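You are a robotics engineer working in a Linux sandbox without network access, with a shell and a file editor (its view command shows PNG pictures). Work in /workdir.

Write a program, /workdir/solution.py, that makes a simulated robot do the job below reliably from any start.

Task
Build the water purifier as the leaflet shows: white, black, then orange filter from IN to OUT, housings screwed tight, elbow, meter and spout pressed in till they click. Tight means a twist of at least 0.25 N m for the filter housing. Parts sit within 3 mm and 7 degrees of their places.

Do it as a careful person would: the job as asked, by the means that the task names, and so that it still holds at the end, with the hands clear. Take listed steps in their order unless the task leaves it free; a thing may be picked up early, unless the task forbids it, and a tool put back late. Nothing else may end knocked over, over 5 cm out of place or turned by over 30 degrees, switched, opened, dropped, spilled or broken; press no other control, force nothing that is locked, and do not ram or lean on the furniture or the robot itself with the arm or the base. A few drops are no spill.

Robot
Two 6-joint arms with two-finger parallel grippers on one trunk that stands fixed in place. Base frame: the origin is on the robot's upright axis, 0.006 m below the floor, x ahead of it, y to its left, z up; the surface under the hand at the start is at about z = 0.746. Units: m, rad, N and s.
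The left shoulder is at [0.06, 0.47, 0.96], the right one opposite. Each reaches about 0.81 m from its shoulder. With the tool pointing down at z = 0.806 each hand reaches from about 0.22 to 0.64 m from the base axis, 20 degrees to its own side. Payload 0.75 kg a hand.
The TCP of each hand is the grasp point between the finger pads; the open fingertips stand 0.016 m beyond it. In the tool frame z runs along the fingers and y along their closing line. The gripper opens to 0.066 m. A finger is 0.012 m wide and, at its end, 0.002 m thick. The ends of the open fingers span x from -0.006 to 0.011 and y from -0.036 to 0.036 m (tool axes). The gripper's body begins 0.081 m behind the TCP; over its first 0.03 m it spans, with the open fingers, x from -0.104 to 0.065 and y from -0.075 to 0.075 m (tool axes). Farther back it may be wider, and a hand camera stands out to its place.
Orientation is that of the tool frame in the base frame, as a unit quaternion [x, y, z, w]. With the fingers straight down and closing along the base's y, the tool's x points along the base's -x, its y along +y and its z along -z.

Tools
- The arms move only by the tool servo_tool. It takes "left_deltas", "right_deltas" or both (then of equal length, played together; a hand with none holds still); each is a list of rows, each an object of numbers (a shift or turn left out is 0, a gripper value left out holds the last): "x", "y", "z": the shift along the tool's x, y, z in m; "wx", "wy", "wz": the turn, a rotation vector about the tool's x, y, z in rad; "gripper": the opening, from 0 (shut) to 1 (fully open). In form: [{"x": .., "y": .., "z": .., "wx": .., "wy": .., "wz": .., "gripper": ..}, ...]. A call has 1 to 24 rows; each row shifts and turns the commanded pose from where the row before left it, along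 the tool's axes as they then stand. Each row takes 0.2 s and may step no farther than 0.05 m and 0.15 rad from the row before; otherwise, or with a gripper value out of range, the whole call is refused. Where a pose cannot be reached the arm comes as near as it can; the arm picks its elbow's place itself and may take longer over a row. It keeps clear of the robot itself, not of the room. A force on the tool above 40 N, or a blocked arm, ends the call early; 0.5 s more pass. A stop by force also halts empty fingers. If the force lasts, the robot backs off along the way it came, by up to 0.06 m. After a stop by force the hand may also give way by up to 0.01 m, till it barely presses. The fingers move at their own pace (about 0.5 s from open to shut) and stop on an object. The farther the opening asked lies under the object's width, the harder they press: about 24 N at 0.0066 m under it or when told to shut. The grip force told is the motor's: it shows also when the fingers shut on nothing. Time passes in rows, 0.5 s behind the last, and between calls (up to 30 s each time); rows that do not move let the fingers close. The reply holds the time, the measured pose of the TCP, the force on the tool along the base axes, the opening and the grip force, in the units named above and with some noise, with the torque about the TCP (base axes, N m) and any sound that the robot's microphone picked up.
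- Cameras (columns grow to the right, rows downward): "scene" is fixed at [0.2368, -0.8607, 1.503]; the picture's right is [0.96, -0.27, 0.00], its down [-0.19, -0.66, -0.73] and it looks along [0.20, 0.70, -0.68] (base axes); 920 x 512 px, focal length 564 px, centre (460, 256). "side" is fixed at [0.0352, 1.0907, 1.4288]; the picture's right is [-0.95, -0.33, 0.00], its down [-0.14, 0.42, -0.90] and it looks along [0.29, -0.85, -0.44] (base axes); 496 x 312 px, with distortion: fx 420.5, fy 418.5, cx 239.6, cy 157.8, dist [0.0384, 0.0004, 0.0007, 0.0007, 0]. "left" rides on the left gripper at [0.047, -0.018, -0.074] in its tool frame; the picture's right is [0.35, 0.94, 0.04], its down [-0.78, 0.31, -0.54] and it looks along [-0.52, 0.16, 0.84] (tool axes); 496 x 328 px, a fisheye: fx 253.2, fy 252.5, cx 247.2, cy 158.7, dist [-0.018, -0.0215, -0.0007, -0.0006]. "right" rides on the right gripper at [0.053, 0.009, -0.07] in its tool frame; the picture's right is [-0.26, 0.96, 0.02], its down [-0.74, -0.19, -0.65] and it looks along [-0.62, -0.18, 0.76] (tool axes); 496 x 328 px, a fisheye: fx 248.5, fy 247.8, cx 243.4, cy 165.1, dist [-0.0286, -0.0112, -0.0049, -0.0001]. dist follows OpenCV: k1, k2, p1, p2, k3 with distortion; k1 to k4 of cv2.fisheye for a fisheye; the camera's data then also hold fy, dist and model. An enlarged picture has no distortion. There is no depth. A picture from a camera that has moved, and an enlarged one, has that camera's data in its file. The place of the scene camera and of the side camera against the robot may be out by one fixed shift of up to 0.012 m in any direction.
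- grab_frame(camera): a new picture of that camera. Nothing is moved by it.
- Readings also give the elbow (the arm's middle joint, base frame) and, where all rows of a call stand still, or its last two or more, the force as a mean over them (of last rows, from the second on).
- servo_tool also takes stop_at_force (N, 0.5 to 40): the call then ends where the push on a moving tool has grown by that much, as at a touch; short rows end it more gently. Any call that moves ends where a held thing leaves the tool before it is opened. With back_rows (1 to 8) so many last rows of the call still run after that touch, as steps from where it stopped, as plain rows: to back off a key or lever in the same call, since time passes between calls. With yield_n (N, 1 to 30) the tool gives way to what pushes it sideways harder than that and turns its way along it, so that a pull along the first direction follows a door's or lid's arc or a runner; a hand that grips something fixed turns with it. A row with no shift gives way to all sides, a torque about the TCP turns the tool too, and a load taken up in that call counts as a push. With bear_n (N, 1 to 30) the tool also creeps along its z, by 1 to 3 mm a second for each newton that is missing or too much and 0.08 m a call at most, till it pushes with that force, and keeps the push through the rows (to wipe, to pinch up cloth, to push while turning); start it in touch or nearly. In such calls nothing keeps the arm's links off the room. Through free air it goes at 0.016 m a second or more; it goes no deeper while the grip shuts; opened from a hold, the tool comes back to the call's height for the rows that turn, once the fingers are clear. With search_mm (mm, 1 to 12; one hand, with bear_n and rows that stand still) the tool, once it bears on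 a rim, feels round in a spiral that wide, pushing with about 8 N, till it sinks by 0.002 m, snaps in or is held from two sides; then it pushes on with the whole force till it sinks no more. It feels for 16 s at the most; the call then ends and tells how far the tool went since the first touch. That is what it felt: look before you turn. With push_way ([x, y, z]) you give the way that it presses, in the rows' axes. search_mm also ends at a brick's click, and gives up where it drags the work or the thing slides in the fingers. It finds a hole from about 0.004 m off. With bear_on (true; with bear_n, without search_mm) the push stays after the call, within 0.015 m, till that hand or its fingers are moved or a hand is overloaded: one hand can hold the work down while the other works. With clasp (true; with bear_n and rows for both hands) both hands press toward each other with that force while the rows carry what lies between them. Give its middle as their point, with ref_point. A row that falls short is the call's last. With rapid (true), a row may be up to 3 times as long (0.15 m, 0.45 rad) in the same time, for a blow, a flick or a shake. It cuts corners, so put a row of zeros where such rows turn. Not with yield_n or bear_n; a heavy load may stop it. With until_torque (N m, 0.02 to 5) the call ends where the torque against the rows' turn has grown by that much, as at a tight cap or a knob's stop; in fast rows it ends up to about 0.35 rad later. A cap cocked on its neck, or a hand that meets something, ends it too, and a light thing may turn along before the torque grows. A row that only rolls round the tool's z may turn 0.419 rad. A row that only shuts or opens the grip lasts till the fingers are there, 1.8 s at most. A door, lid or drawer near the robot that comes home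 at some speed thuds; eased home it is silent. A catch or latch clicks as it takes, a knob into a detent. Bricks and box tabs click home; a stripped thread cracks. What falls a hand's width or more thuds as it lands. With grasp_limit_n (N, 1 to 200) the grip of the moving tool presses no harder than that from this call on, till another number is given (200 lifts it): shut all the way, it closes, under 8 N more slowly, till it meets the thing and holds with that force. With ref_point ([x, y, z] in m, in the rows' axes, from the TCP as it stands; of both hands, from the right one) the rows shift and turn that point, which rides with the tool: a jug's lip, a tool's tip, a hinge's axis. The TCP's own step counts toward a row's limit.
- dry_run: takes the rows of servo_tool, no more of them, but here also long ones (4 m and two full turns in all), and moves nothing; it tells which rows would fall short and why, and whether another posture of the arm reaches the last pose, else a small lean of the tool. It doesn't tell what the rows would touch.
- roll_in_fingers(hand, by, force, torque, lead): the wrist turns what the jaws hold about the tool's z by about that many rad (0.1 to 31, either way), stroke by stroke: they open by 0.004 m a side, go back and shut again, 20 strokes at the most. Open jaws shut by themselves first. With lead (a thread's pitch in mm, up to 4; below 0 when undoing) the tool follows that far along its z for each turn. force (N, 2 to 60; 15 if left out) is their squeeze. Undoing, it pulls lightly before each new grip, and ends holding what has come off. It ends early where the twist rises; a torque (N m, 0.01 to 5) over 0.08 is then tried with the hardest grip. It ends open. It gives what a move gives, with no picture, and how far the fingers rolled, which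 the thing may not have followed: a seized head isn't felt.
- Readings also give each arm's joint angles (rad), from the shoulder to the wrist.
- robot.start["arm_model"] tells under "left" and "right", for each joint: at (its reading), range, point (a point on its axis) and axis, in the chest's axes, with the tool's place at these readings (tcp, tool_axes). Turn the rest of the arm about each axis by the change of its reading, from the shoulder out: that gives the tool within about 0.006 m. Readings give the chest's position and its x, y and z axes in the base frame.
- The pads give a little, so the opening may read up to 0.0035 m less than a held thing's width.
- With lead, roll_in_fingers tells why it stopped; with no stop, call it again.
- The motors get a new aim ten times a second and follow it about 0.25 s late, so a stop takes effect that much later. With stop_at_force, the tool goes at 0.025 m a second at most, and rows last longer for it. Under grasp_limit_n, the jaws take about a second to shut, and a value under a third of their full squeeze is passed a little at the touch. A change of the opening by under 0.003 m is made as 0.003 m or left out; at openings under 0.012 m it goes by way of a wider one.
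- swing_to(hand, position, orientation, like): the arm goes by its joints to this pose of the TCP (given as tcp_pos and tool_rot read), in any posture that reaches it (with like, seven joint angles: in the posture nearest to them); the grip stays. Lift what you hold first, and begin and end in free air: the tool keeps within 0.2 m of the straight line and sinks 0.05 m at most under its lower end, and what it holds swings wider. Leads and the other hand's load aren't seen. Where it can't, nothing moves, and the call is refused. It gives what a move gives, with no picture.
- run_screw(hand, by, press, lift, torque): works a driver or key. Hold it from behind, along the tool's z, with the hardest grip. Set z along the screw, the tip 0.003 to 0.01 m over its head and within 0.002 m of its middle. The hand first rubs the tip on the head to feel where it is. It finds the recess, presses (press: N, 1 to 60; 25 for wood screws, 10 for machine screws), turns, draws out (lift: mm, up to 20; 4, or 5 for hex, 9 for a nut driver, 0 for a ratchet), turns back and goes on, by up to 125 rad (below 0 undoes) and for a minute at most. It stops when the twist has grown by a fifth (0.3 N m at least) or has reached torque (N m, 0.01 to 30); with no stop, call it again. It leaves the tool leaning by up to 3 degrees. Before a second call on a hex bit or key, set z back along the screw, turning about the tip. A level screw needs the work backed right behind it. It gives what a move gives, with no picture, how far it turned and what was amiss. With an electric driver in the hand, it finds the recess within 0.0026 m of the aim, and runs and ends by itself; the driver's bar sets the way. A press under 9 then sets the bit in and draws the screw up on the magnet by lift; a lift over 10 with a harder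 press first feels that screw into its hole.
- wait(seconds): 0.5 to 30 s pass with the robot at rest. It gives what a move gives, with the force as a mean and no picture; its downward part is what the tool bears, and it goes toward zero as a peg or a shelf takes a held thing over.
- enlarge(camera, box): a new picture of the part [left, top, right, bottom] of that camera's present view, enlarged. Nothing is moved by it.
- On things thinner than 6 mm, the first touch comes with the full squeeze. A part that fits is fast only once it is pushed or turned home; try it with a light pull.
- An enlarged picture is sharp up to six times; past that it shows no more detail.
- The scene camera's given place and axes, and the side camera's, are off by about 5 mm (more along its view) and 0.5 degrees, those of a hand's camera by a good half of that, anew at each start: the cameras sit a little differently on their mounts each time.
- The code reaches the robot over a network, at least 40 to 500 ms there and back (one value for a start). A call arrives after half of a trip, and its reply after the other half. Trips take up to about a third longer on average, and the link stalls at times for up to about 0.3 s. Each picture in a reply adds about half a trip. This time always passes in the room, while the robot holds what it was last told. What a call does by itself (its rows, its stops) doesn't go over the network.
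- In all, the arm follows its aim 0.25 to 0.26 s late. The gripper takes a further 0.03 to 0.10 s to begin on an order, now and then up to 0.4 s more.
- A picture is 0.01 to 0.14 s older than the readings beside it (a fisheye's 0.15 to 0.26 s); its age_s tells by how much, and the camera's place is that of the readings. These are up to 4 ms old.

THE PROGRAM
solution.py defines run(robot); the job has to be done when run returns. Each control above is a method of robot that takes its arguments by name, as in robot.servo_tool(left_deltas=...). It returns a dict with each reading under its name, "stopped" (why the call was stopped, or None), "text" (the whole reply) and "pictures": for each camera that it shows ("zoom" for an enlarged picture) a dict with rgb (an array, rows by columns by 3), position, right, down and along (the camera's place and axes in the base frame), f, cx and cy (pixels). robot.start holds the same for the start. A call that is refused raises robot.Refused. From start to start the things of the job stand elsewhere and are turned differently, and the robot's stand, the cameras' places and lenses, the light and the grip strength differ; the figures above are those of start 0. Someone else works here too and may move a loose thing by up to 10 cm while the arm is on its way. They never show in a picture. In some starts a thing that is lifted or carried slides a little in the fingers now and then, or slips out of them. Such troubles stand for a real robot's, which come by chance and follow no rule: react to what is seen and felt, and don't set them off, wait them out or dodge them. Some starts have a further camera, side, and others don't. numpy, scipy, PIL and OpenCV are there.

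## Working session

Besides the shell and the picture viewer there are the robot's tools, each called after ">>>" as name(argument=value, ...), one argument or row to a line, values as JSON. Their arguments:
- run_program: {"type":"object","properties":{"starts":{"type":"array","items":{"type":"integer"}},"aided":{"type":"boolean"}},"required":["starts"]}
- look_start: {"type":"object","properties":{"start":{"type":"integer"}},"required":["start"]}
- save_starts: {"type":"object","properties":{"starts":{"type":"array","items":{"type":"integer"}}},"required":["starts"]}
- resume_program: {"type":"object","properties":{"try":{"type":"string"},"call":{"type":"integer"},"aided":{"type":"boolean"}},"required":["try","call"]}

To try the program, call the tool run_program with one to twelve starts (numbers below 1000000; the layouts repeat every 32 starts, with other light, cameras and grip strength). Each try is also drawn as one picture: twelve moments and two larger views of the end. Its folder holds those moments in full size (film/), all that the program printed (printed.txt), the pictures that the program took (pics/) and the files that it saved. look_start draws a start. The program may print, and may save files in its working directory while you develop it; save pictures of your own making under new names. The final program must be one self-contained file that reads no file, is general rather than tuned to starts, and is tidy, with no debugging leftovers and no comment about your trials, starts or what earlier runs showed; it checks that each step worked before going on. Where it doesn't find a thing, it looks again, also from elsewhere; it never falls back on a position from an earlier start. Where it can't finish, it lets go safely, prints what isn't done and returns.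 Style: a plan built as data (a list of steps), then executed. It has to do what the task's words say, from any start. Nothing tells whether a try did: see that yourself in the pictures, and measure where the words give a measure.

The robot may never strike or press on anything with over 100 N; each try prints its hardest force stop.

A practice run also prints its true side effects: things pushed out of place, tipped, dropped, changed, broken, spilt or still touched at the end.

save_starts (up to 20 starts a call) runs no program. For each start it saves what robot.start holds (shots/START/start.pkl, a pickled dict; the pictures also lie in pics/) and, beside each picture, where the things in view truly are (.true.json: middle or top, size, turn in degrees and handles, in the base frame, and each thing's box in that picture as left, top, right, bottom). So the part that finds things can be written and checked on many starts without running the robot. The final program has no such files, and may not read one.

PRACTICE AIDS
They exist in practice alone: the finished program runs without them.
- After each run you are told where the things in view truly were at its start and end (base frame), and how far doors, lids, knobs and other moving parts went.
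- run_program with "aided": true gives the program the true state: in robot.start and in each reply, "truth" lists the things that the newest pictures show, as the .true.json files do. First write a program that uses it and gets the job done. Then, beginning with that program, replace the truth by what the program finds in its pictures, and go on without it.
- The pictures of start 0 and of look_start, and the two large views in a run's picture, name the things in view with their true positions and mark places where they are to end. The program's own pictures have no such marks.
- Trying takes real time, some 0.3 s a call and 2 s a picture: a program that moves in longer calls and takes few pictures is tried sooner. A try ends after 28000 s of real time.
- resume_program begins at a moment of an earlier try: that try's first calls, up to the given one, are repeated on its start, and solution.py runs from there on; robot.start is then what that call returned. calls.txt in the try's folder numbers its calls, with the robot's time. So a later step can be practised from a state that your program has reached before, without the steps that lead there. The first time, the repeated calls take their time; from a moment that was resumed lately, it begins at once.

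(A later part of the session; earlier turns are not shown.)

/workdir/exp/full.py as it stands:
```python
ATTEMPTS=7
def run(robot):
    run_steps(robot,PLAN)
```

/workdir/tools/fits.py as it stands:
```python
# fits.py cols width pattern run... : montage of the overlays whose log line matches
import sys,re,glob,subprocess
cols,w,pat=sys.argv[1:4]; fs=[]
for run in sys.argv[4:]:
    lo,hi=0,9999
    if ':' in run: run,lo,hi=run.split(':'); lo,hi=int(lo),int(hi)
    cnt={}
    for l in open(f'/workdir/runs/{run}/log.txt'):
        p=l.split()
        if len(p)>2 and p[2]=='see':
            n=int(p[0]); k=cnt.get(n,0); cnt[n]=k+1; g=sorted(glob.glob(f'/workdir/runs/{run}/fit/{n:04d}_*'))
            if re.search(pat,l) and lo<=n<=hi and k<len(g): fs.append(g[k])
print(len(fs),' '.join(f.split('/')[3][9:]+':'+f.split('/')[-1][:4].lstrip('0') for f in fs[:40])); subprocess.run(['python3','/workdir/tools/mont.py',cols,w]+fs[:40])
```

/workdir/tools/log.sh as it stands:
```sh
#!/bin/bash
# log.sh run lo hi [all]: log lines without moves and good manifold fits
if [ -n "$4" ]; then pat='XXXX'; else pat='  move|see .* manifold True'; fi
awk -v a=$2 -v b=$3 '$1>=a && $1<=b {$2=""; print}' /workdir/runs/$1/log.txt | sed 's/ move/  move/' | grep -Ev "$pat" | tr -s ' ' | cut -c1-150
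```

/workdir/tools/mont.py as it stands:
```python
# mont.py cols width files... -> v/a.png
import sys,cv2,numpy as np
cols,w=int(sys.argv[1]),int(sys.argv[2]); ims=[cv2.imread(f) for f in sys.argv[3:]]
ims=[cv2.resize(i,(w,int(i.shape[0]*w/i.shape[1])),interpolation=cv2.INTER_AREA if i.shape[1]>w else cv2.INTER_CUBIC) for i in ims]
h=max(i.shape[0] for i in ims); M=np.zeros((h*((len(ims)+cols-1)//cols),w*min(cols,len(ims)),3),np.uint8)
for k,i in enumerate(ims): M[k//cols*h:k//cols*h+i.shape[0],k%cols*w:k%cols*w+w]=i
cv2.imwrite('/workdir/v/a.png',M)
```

View /workdir/v/b.png

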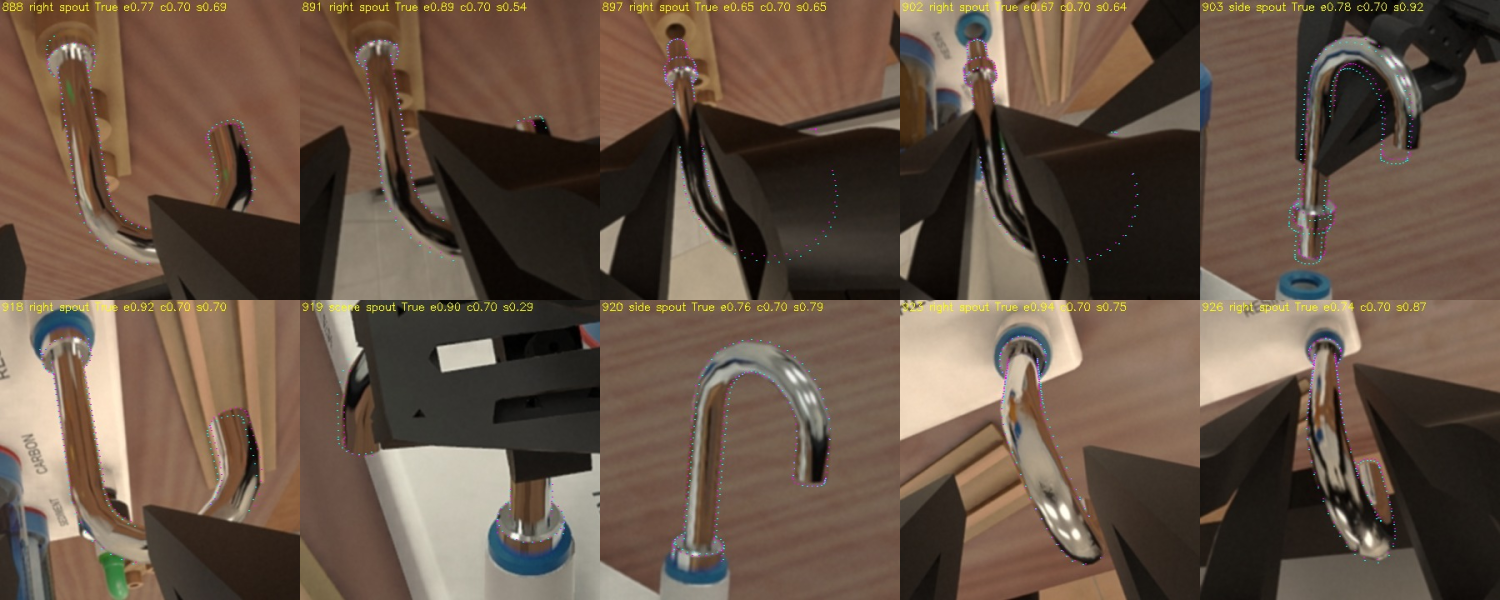

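```bash
cd /workdir && tools/log.sh 022_start8 824 905 | grep -v " at " | cut -c1-125; python3 tools/fits.py 6 260 'elbow' 022_start8:824:901
```

```text
824 see side elbow True e0.86 c0.40 s0.69 [-0.4 0.3 0.1 -0.5 -0.4 0.1]
824 SEEN elbow True [-78.3 125.2 22.3 0.4 -0.2 149.2]
824 LEG elbow 2.0 0.0s left tilt 20>20 w17 from [407.8 22.5 819. ] to [-78. 125. 21.] yaw 90 True
827 see left elbow True e0.86 c0.48 s1.00 [-1. 0.3 0.5 -0.1 -0.6 -0.5]
829 see left elbow False e0.52 c0.45 s0.98 [-0.3 0. -0.3 -0.8 0.1 -0.8]
829 TROUBLE the elbow is not where it was
834 see left elbow False e0.32 c0.34 s0.70 [-1.8 -2.8 1.7 -5. -3.4 4.9]
835 see scene elbow False e0.43 c0.08 s0.85 [ 0.2 -0.8 -1.1 -1.1 -1.1 -2.5]
836 see side elbow True e0.62 c0.59 s0.48 [-0.4 5.8 2.5 -2.9 1.5 2.1]
836 SEEN elbow True [-78.1 124.7 15.1 1.2 0.9 88. ]
836 LOCATED elbow True [408. 21.8 819. ] [415.1 25.5 811.6] [0. 0. 1.]
836 LEG elbow 2.0 0.0s left tilt 9>10 w33 from [415.1 25.5 811.6] to [-78. 125. 21.] yaw 90 True
839 see left elbow False e0.40 c0.43 s0.74 [-0.9 -2. -3.8 0.7 0.8 1.7]
839 TROUBLE the elbow is not where it was
843 see left elbow False e0.33 c0.21 s0.68 [-2. -2.5 1.9 -4.9 -0.7 2.3]
844 see scene elbow False e0.39 c0.31 s0.74 [ 0.1 -0.2 -0.3 -2.5 -0.4 -0.8]
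845 see side elbow False e0.51 c0.58 s0.52 [-0. 5.7 2.3 -2.7 -0.2 0.4]
845 SEEN elbow False None
846 search left elbow 0/1 0.6s
850 see left elbow False e0.45 c0.01 s0.83 [-1.8 0.9 -2.1 -4.2 -2.7 0.6]
851 see scene elbow False e0.44 c0.18 s0.82 [ 0.4 -0.8 -1. -1.1 -0.6 -2.3]
852 see side elbow False e0.53 c0.56 s0.49 [-0.3 5.7 2.5 -2.8 1.8 1.9]
852 SEEN elbow False None
852 search left elbow 0/1 0.3s
858 see scene elbow False e0.42 c0.14 s0.82 [ 0.3 -0.9 -1. -0.8 -1.2 -3. ]
859 see side elbow False e0.49 c0.63 s0.51 [ 0.1 5.6 2.9 -4.9 3. 1.4]
859 SEEN elbow False None
859 search scene elbow 0/1 0.3s
869 see scene elbow False e0.46 c0.14 s0.85 [ 0.3 -0.8 -1.1 -0.9 -1.1 -2.8]
870 see side elbow True e0.56 c0.56 s0.50 [-0.3 5.8 2.4 -3. 1.4 1.8]
870 SEEN elbow True [-78.1 124.7 15.1 1.1 1. 88.4]
870 LOCATED elbow True [414.4 25.6 817.9] [415. 25.6 811.8] [0. 0. 1.]
870 LEG elbow 2.0 0.0s left tilt 9>10 w33 from [415. 25.6 811.8] to [-78. 125. 21.] yaw 90 True
874 see left elbow False e0.50 c0.50 s0.74 [ 1.2 -1.7 -1.2 0.5 0.8 -4.5]
875 see scene elbow False e0.28 c0.37 s0.78 [-4. 2.1 -0.6 1.7 0.5 3.1]
876 see side elbow False e0.53 c0.51 s0.49 [-0.5 0.7 -0.4 -2.1 1.2 1.2]
876 TROUBLE the elbow is not where it was
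881 see left elbow False e0.40 c0.01 s0.70 [-0.7 -1.6 -0.4 -1.3 1.3 -0.2]
882 see scene elbow False e0.44 c0.14 s0.84 [ 0.4 -0.8 -1.1 -1. -1. -2.8]
883 see side elbow True e0.57 c0.57 s0.46 [-0.3 5.8 2.6 -2.9 1.9 2.1]
883 SEEN elbow True [-78.1 124.7 15.1 1.2 0.9 87.8]
883 LOCATED elbow True [415. 25.6 811.8] [415. 25.6 812. ] [0. 0. 1.]
883 LEG elbow 2.0 0.0s left tilt 21>20 w17 from [415. 25.6 812. ] to [-78. 125. 21.] yaw 90 True
886 see left elbow False e0.27 c0.19 s0.74 [ 2.3 -1.4 -0.6 -0.2 5.1 -7.3]
887 see scene elbow False e0.42 c0.00 s0.46 [-7.6 -4.5 3.1 2.6 1. 4.2]
888 see side elbow False e0.55 c0.46 s0.53 [-0.3 0.5 -0.5 -1.8 0.5 0.4]
888 TROUBLE the elbow is not where it was
892 see left elbow False e0.41 c0.03 s1.00 [ 0.7 -0.8 -3.5 -1.7 -1.9 1.2]
893 see scene elbow False e0.46 c0.15 s0.87 [-0.3 -1.4 -1.5 0.7 -5.4 -7.2]
894 see side elbow True e0.56 c0.52 s0.51 [-0.1 5.7 2.4 -2.9 1.4 1.5]
894 SEEN elbow True [-78. 124.7 15.2 1. 1.1 88.5]
894 LOCATED elbow True [415. 25.6 812. ] [415. 25.7 811.9] [0. 0. 1.]
894 LEG elbow 2.0 0.0s left tilt 21>20 w17 from [415. 25.7 811.9] to [-78. 125. 21.] yaw 90 True
898 see left elbow False e0.49 c0.00 s0.93 [-0.9 2.6 3.6 1. 5.7 -1.5]
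899 see scene elbow False e0.28 c0.35 s0.75 [-4.1 2.2 -0.6 1.7 0.6 3.2]
900 see side elbow False e0.57 c0.47 s0.45 [-0.3 1.3 -0.5 -2.4 5. 2.9]
900 TROUBLE the elbow is not where it was
904 see left elbow False e0.40 c0.01 s0.83 [-1.3 0.6 -1.8 -3.8 -1.7 0.6]
905 see scene elbow False e0.46 c0.14 s0.85 [ 0.3 -0.7 -1.1 -1. -1.1 -2.8]
32 8:824 8:827 8:829 8:834 8:835 8:836 8:839 8:843 8:844 8:845 8:850 8:851 8:852 8:858 8:859 8:869 8:870 8:874 8:875 8:876 8:881 8:882 8:883 8:886 8:887 8:888 8:892 8:893 8:894 8:898 8:899 8:900
```

View /workdir/v/a.png

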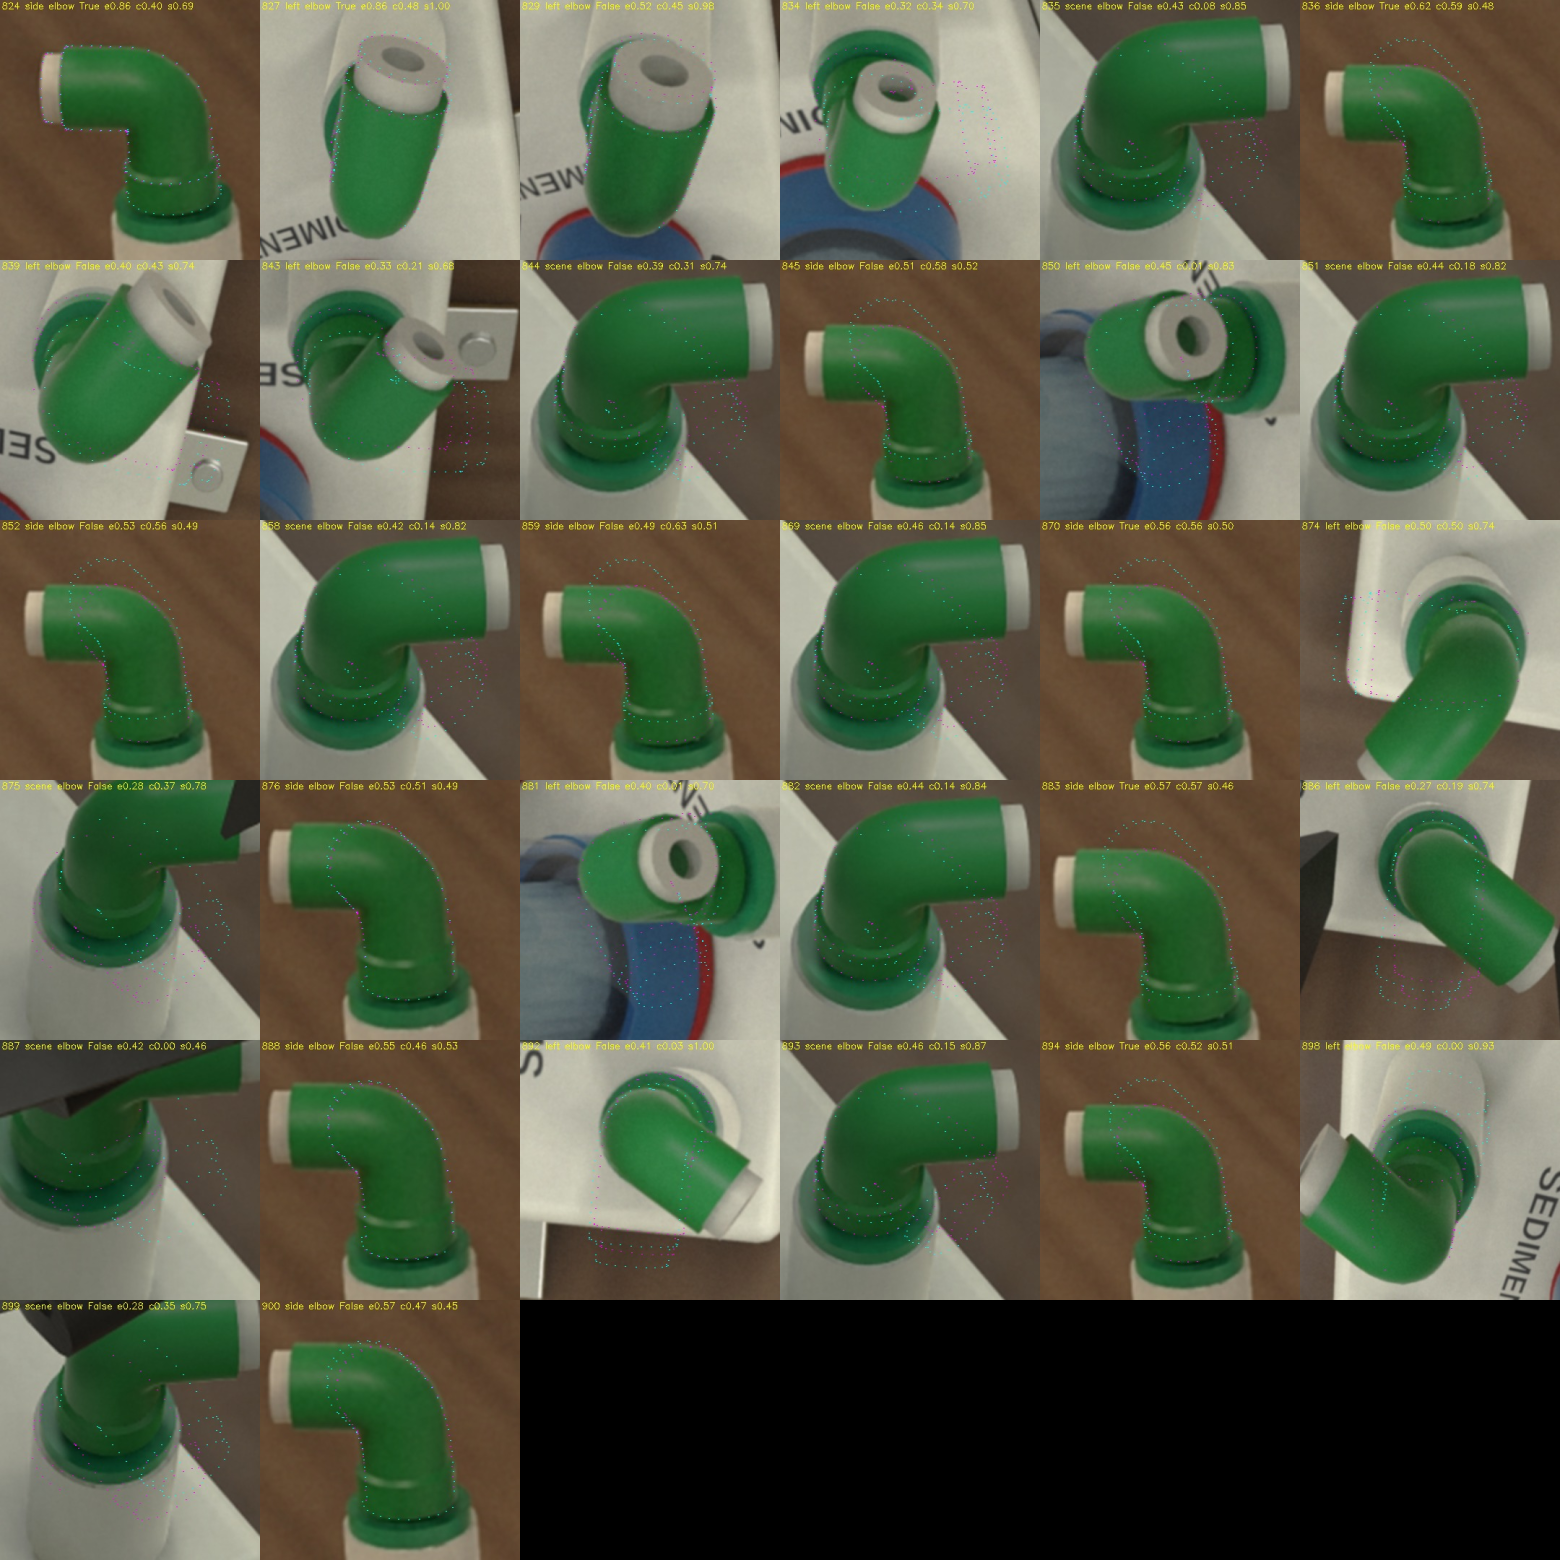

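```bash
cd /workdir && tools/log.sh 022_start0 205 229 | cut -c1-110; echo; tools/log.sh 022_start0 230 262 | grep -v " at " | cut -c1-110; echo; tools/log.sh 022_start1 288 307 | cut -c1-110;  python3 tools/fits.py 6 260 'filter' 022_start0:205:236
```

```text
206 see right black filter True e0.80 c0.93 s1.00 [ 0.5 -0. -1.1 0.6 0.1 -0.1]
208 see right black filter True e0.78 c0.93 s1.00 [ 0.3 -0.1 -0.1 0.2 0. -0. ]
212 CLOSED black filter op 37.2 of 38.5 [ 0.1 1.1 0.4 -0.3 -0. -0.1]
214 see right black filter True e0.76 c0.90 s1.00 [-1.3 -2. -2.4 1.2 -0.7 -0.4]
214 INHAND black filter [-0.4 0.6 -0.6 0.7 1.1 0. ]
214 LEG black filter 2.0 0.0s right held tilt 20>19 w38 from [ 591.6 -471.6 826.3] to [ 0. 0. 16.] yaw 30 True
216 at [ 0.6 -0.5 43.9 0.2 0.1 29.9]
218 see right black filter True e0.80 c0.77 s1.00 [-0.2 -2.3 -2.3 1.7 -0. -0.2]
219 see scene black filter False e0.62 c0.97 s0.62 [-4.4 -1.8 1.7 1. -2.1 2.1]
220 see side black filter True e0.80 c0.83 s0.48 [ 2.3 0.1 2.1 0.5 0.8 -1.3]
220 INHAND black filter [-0.1 0.2 0. 1.6 0. 0. ]
221 at [ 0.4 -1.2 38.1 0. 0.3 29.7]
222 at [ 1. -0.7 38.2 -0.1 0.2 29.7]
223 at [-0.8 0.4 34.9 0.2 0.1 30.3]
224 at [ 1.2 0.3 33.4 -0.4 0. 30. ]
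225 at [ 1.6 0.3 33.3 -0.5 0.1 30.1]
226 at [-0.5 0.7 33.3 -0.1 -0.2 30.1]
227 at [-0.8 0.7 32.8 -0.4 -0.1 30. ]
228 at [-1.3 -0.1 33. 0.2 0. 30.1]
228 TROUBLE the black filter did not go down into its place
228 LEG black filter 2.0 0.0s right held tilt 18>18 w38 from [ 542.6 -135.2 857.8] to [ 0. 0. 16.] yaw 100 Tru
229 at [-2.3 -0.9 64.3 0.6 0.5 30.2]

230 see right black filter True e0.80 c0.68 s1.00 [-1.1 -2.4 -2.8 2.1 -0.4 -0.4]
230 INHAND black filter [-0. 0. -0.5 1.3 1.6 0. ]
236 see right black filter True e0.69 c0.74 s0.99 [-1. -3.2 -3.4 2.7 -0.4 -0.5]
237 see scene black filter None e0.62 c0.98 s0.42 [-3.6 0.3 1.2 0.6 -1.8 1.3]
238 see side black filter False e0.40 c0.72 s0.64 [ 0.7 0.8 4. 0.4 0.4 -0.7]
238 INHAND black filter [-0.2 0.2 -0.7 1.9 2. 0. ]
245 TROUBLE the black filter did not go down into its place
245 LEG black filter 2.3 0.0s right held tilt 13>13 w38 from [ 544.4 -136. 859.6] to [ 0. 0. 16.] yaw 130 True
247 see right black filter True e0.77 c0.76 s1.00 [-0.4 6.4 3.4 -4. -0.4 0.1]
247 INHAND black filter [ 0.8 -0.9 -0.1 -3.4 -2.1 -0.3]
251 see right black filter True e0.82 c0.92 s0.99 [-0.4 -4.7 -2.8 3.5 -0.1 -0.3]
252 see scene black filter True e0.75 c0.98 s0.57 [ 0.8 -1.9 0.5 1. 0.1 -0.3]
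253 see side black filter True e0.69 c0.75 s0.73 [ 2.2 0.1 3.1 1.6 -0.2 -1.1]
253 INHAND black filter [-0.1 0.3 -0.8 2.8 1.9 -1.7]

288 see right orange filter True e0.74 c1.00 s1.00 [ 0.6 -0.1 0.4 0. 0.2 0. ]
292 CLOSED orange filter op 37.1 of 38.5 [-1.5 0.3 2.2 0.1 0. 0. ]
294 see right orange filter True e0.72 c1.00 s0.98 [ 0.5 -0.4 0.4 0. 0.2 0.1]
294 INHAND orange filter [ 0.2 0.2 0.3 -0.1 0. 0. ]
294 LEG orange filter 2.0 0.0s right held tilt 30>30 w38 from [ 493.4 -283.7 830.4] to [ 0. -90. 16.] yaw 170 
297 at [ -0.2 -89.7 41.9 0.1 0. 170. ]
299 see right orange filter True e0.65 c0.99 s0.77 [ 3.5 5. 0.1 -3.2 2.1 0.9]
300 see side orange filter True e0.90 c0.56 s0.49 [-1.8 -1.6 -0. -0.1 -0.4 1.1]
300 INHAND orange filter [ 0.1 -0.4 -1.6 -4.4 0.2 0.2]
301 at [ 0.5 -90.5 38.4 0. -0. 169.9]
302 at [ -0.2 -89.7 37.6 -0. -0.1 169.9]
303 at [ 0.9 -87.5 35.7 -0.5 -0.7 170. ]
304 at [ -0. -88.4 35.5 -0.3 -0.3 169.9]
305 at [ -0.6 -88.9 35.4 -0. -0.2 170. ]
306 at [ -0.7 -89. 35. -0.1 -0.1 170.5]
307 at [ -0.8 -89.1 35.4 0.4 -0. 169.6]
307 TROUBLE the orange filter did not go down into its place
307 LEG orange filter 2.0 0.0s right held tilt 35>35 w38 from [ 565.6 -104.7 861.4] to [ 0. -90. 16.] yaw 90 T
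8 0:206 0:208 0:214 0:218 0:219 0:220 0:230 0:236
```

View /workdir/v/a.png

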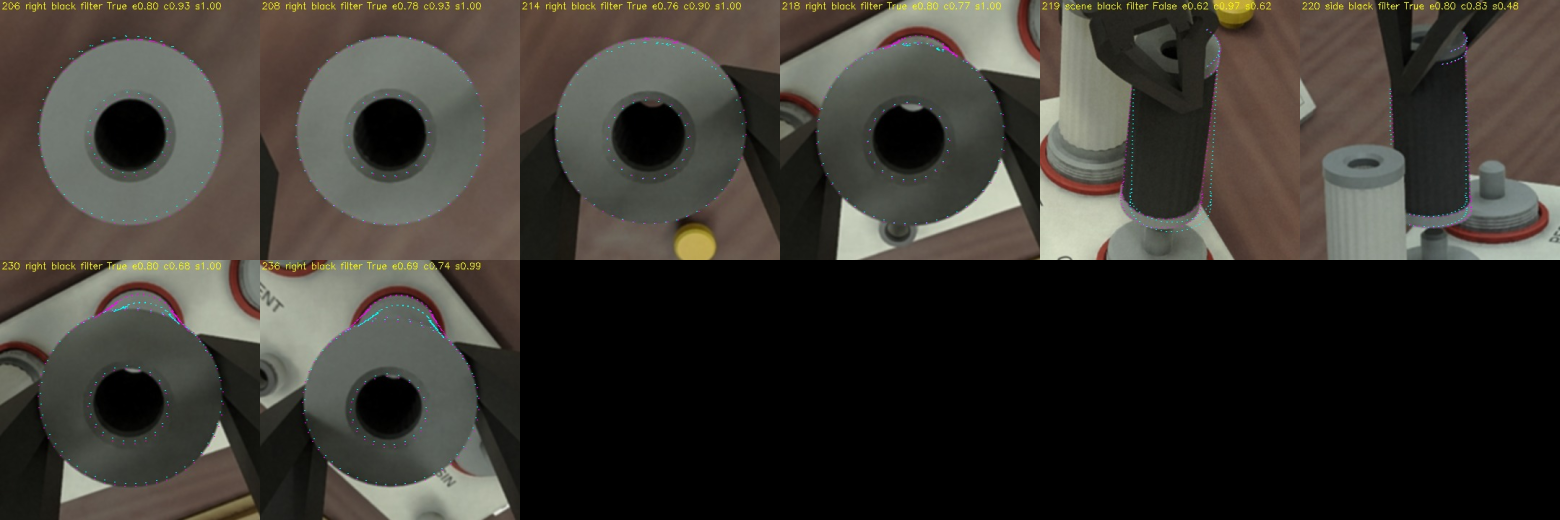

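```bash
cd /workdir && tools/log.sh 022_start1 98 108 | cut -c1-110; tools/log.sh 022_start1 366 376 | cut -c1-110; echo; tools/log.sh 022_start1 618 627 all| cut -c1-130; echo;  tools/log.sh 022_start1 1026 1046 all| cut -c1-150; grep -h STOPPED runs/022_start{1,11}/log.txt | grep -v torque | cut -c1-120; echo; tools/log.sh 022_start10 688 698 all| cut -c1-130; echo; tools/log.sh 022_start11 668 690 | cut -c1-110
```

```text
101 see left ring False e0.54 c0.49 s0.64 [ 0. 0.4 -0.6 -0. -0. -0. ]
101 TROUBLE the ring is not where it was
106 search left ring 1/1 0.1s
106 LOCATED ring True [376.8 2. 763. ] [376.9 1.9 763.3] [-0. 0. 1.]
106 LEG ring 2.4 0.7s left tilt 20>20 w5 from [376.9 1.9 763.3] to [ 0. 90. 17.] yaw -60 True
367 see right plug True e0.90 c0.77 s1.00 [ 0.1 -0.9 0.4 0.1 -0. -0. ]
369 see right plug False e0.00 c0.05 s1.00 [0. 0. 0. 0. 0. 0.]
369 TROUBLE the plug is not where it was
375 search right plug 1/1 0.2s
375 LOCATED plug True [ 718.2 -427.8 757. ] [ 765.7 -376.8 757.1] [-0. -0. 1.]
375 LEG plug 3.9 0.1s right tilt 40>40 w24 from [ 765.7 -376.8 757.1] to [ 0. 0. 86.5] yaw 20 True

618 STOPPED stopped in row 5 (right hand): the torque grew by the amount asked; the commanded pose is now the measured one
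618 move right 7 err [ 0.6 -1. 0.5 -0.4 0.1 30. ] F [-9.8 -4.5 -3.1] T [0.0, -0.62, -0.59] op 56.0 push 4
618 TURN 0>45 got 15.0 right tilt 40 T [0.0, -0.62, -0.59]
619 move right 1 err [ 0.7 1.2 -1.1 -0.8 -1.8 3.2] F [18.7 13.4 1.2] T [0.06, 0.49, 0.96] op 56.3 push 4
619 TURN 15>21 got 17.8 right tilt 40 T [0.06, 0.49, 0.96]
621 move right 5 err [ -4.9 -5.1 -44.9 -3.1 2.3 1.7] F [ 5.1 5.1 -33.7] T [0.88, 0.57, 0.89] op 66.1 push 0
622 see right manifold True e0.90 c1.00 s0.23 [ 0.4 0.6 -1.4 -0.3 0.2 0. ]
622 see right housing True e0.88 c0.69 s1.00 [ 0.4 0.4 -0.8 0. 0. 0.1]
623 see side manifold True e0.86 c0.34 s0.50 [ 0.1 0. -0.2 -0. 0. 0. ]
623 see side housing True e0.87 c0.89 s0.29 [ 0.4 0.6 -0.2 -0.2 0. -0.1]
623 SEEN housing True [-0.2 -0.1 5. 0. 0. -0. ]
623 STEP 16 screw a housing tight over the white filter
623 LEG housing 2.3 0.1s left tilt 20>70 w59 from [454.7 500.5 777.9] to [ 0. 90. 11.] yaw -90 True
625 STOPPED stopped in row 3 (right hand): the force on the tool passed its limit at 46 N (the readings are from after the stop); 
625 TROUBLE something held the right arm up
625 LEG housing 2.3 0.1s left tilt 10>80 w59 from [516.8 384.6 777.9] to [ 0. 90. 11.] yaw -90 True

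1026 move right 23 err [-0.1 -0.9 -2.6 -0.1 -0.2 -0.1] F [-7.6 -6.6 0.9] T [-0.18, 0.07, 0.11] op 26.2
1027 see right spout True e0.74 c0.70 s0.91 [-0.5 -0.1 -0.2 0.8 0.2 -0.9]
1028 move right 1 err [ 0.4 -1.3 -0.1 0.1 0.1 -0.3] F [-7.3 -7.5 1. ] T [-0.2, 0.1, 0.07] op 26.2
1029 move right 6 err [ 0.5 -0.1 1.9 0.2 0.1 -0.3] F [-7.8 -8.9 1.2] T [-0.1, 0.25, 0.05] op 26.2
1030 see right spout True e0.82 c0.70 s0.91 [ 0.5 -1.3 0.5 0.9 0.2 -0.1]
1031 move right 2 err [ 0.2 0.2 0.8 -0. -0.2 0. ] F [-7.3 -8.8 1.5] T [-0.13, 0.28, 0.05] op 26.2
1032 move right 1 err [-0.3 0.6 -0.1 -0. -0.3 0. ] F [-8.2 -8.5 3.4] T [-0.11, 0.26, 0.03] op 26.2
1033 move right 1 err [-0.1 0.6 -0.3 0. 0.1 -0.1] F [-8.7 -9.3 0. ] T [0.15, -0.12, -0.1] op 26.2
1034 CLOSED spout op 10.9 of 11.8 [ 0.2 -0.3 0.5 -0. -0. 0.1]
1035 TROUBLE something held the right arm up
1035 LEG spout 2.0 0.0s right held tilt 32>30 w12 from [463.9 -5.8 840.1] to [ -78. -125. 24.] yaw 180 True
1036 move right 3 err [ -1.8 -3.3 -30.4 -1.6 1.6 -0.2] F [ 20.7 22.6 -23.6] T [0.21, -0.25, -0.18] op 10.9
1036 at [ -85.5 35.5 11.3 1.3 -0.8 -120.2]
1037 see right spout False e0.44 c0.70 s0.80 [-1.7 1.2 -1.4 0.7 -1.2 -0.2]
1038 see right spout True e0.61 c0.70 s0.85 [ -1.2 -14.9 5.2 6.1 0. -0.8]
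1038 INHAND spout [ 6.9 0.5 9.1 -0.8 -5.9 -0.1]
1039 STOPPED stopped in row 2 (right hand): the force on the tool passed its limit at 40 N (the readings are from after the stop); the commanded pose 
1039 TROUBLE something held the right arm up
1039 LEG spout 2.7 0.0s right held tilt 30>24 w12 from [464.7 -1.6 834. ] to [ -78. -125. 24.] yaw 180 True
1042 move right 58 err [-1.2 1. -4.4 -0.7 0.4 0.8] F [ 6.8 6.8 -4. ] T [0.17, -0.14, 0.05] op 10.1
1043 move right 1 err [-1. 1. -0.4 0.2 0.2 -0.2] F [10.1 9.4 -2.3] T [-0.13, 0.21, -0.12] op 10.1
1043 at [ -79.2 -123.7 49.5 0.2 -0.2 179.8]
1044 see right manifold True e0.89 c0.62 s0.30 [ 0.4 -0.1 -0.2 0. 0. -0.1]
1045 see right manifold True e0.89 c0.60 s0.33 [-0. 0.2 -0.1 0. -0. -0.1]
1045 see right spout True e0.56 c0.70 s0.83 [ 1. -2.6 2.3 0.6 0.8 0.2]
1046 see scene manifold True e0.89 c0.76 s0.17 [ 0.2 0. -0.1 -0.1 0. 0. ]
1046 see scene spout True e0.82 c0.70 s0.51 [ 1.2 1.9 0.2 -1. -0.2 -0.2]
 625  908.1 STOPPED stopped in row 3 (right hand): the force on the tool passed its limit at 46 N (the readings are from
1039 1589.8 STOPPED stopped in row 2 (right hand): the force on the tool passed its limit at 40 N (the readings are from
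 333  431.4 STOPPED stopped in row 2 (right hand): the force on the tool passed its limit at 40 N (the readings are from

688 move right 2 err [-0.2 0.4 0.2 0.2 -0. 0.1] F [0.8 1.8 4.4] T [-0.19, 0.19, -0.1] op 65.9
689 see right housing True e0.90 c0.91 s1.00 [ 0.2 0.2 -0.7 0.2 -0. 0.1]
690 move right 2 err [-0.3 0.9 0.9 0.3 -0. 0.1] F [1.1 1.6 4.4] T [-0.19, 0.2, -0.13] op 65.9
691 move right 1 err [-0.1 -0.4 -0.6 -0. 0.2 -0.2] F [-2. -3.7 3.2] T [0.08, 0.08, 0.01] op 65.9
692 move right 1 err [ 0.2 0.2 -1. 0. 0.1 -0.2] F [-0.3 -1.2 3.1] T [-0.18, 0.2, -0.13] op 65.9
693 CLOSED housing op 58.0 of 58.6 [ 0.4 -0. 0.9 0. 0.1 0.2]
694 move right 3 err [-0.5 -1. -6. -0.7 0.2 0.2] F [ 1.5 2.7 -7.4] T [0.22, -0.18, 0.07] op 58.0
695 see right housing True e0.95 c0.81 s1.00 [ 0.2 0.9 -0.1 -0.1 0. -0. ]
695 INHAND housing [-0.1 -0.1 -0.7 -0. 0. -0. ]
695 LEG housing 2.0 0.0s right held tilt 39>40 w59 from [430.1 80.9 832.9] to [ 0. -90. 11.] yaw 60 True
696 TROUBLE something held the right arm up
696 LEG housing 2.0 0.0s right held tilt 40>40 w59 from [ 557. -193.7 985.9] to [ 0. -90. 11.] yaw 30 True
697 move right 8 err [-0.1 -0.2 -1.2 -0. 0.1 0. ] F [12.7 5.2 -0.5] T [-0.15, 0.17, 0.15] op 57.6
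698 move right 1 err [-0.1 0.7 -0.2 0.1 0.3 0.1] F [-1. -0.6 1.4] T [-0.15, -0.01, 0.05] op 57.6
698 at [ -0.7 -89.1 131.8 0.3 -0.1 30.1]

669 see right strainer True e0.91 c0.99 s1.00 [-0.1 0.3 -0.8 -0. -0. -0. ]
673 CLOSED strainer op 11.1 of 12.0 [ 2.3 0.4 0.5 0. 0.8 -0. ]
675 see right strainer True e0.93 c1.00 s0.58 [ 0.4 1. 1. -2.4 0.5 0.3]
675 INHAND strainer [-0.4 -0. -0.1 -0.1 1.7 0. ]
675 LEG strainer 2.2 0.0s right held tilt 0>2 w12 from [ 408.9 -529.6 793.6] to [-78. 125. 31.] yaw 120 True
678 at [-78.2 122.6 50. 0. -0. 120. ]
680 see right strainer True e0.98 c0.96 s0.55 [-0.3 -0.4 -0.3 1.6 -0.8 -0.6]
681 see scene strainer True e0.85 c0.70 s0.49 [ 0.1 -0. 0.2 0.4 0.4 -0.5]
682 see side strainer True e0.92 c0.99 s0.63 [ 0. -0.3 0.2 0.1 0.2 -0.5]
682 INHAND strainer [-0. -0.1 -0.1 0.2 -1.6 0. ]
683 at [-77.9 124.9 44.2 -0.2 -0.1 119.9]
684 at [-77.5 125.8 43.5 -0. -0.1 120. ]
685 at [-78.5 124.4 37.5 -0. -0.1 120. ]
686 at [-77.8 125.3 36. -0.1 -0.3 120. ]
687 at [-77.7 125.3 36. -0.1 -0.3 119.9]
688 at [-77.8 125.2 36. 0. -0.2 120. ]
689 at [-77.9 125. 35.8 0.1 -0. 120. ]
689 TROUBLE the strainer did not go down into its place
689 LEG strainer 2.2 0.0s right held tilt 0>0 w12 from [422.3 -51.2 822.7] to [-78. 125. 31.] yaw 20 True
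690 at [-78.1 125.8 67.8 0.2 -0.1 119.9]
```

```bash
cd /workdir; wc -l src/*.py tools/*.py exp/full.py
```

```text
   131 src/a_geometry.py
   177 src/b_shape.py
   221 src/c_models.py
   249 src/d_view.py
   199 src/e_world.py
   174 src/f_arm.py
   353 src/g_cell.py
   123 src/h_plan.py
   305 src/h_reach.py
   153 src/i_move.py
   369 src/j_work.py
    76 src/k_run.py
    13 tools/armfit.py
    94 tools/ba.py
     3 tools/calls.py
   144 tools/dev.py
     4 tools/ed.py
    13 tools/fits.py
    75 tools/ghost.py
    21 tools/lib.py
    25 tools/models0.py
    75 tools/models1.py
     7 tools/mont.py
    20 tools/off.py
    27 tools/plan_test_old.py
   126 tools/replay.py
     3 exp/full.py
  3180 total
SCREW works: clockwise, 4N push, 1080deg from z=11 to z=5 (pitch 2), torque baseline .05-.15, rises ~1.3 Nm/rad; roll stiffness ~9. After until_torque stop command = measured pose (may back-drive) -> finish with small steps. housing opening 57.5-58.2, plug 22.3. Housing order: middle first.
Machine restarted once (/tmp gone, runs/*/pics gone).
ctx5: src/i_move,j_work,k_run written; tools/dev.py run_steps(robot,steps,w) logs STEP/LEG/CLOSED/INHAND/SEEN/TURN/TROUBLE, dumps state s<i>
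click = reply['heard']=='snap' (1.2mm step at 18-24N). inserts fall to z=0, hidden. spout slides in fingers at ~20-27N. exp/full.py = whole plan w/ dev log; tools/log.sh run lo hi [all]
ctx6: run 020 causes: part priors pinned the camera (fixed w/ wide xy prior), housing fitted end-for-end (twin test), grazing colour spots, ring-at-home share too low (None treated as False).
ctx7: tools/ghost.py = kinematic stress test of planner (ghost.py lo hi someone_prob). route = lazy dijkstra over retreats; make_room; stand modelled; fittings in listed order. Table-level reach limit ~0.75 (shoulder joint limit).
```

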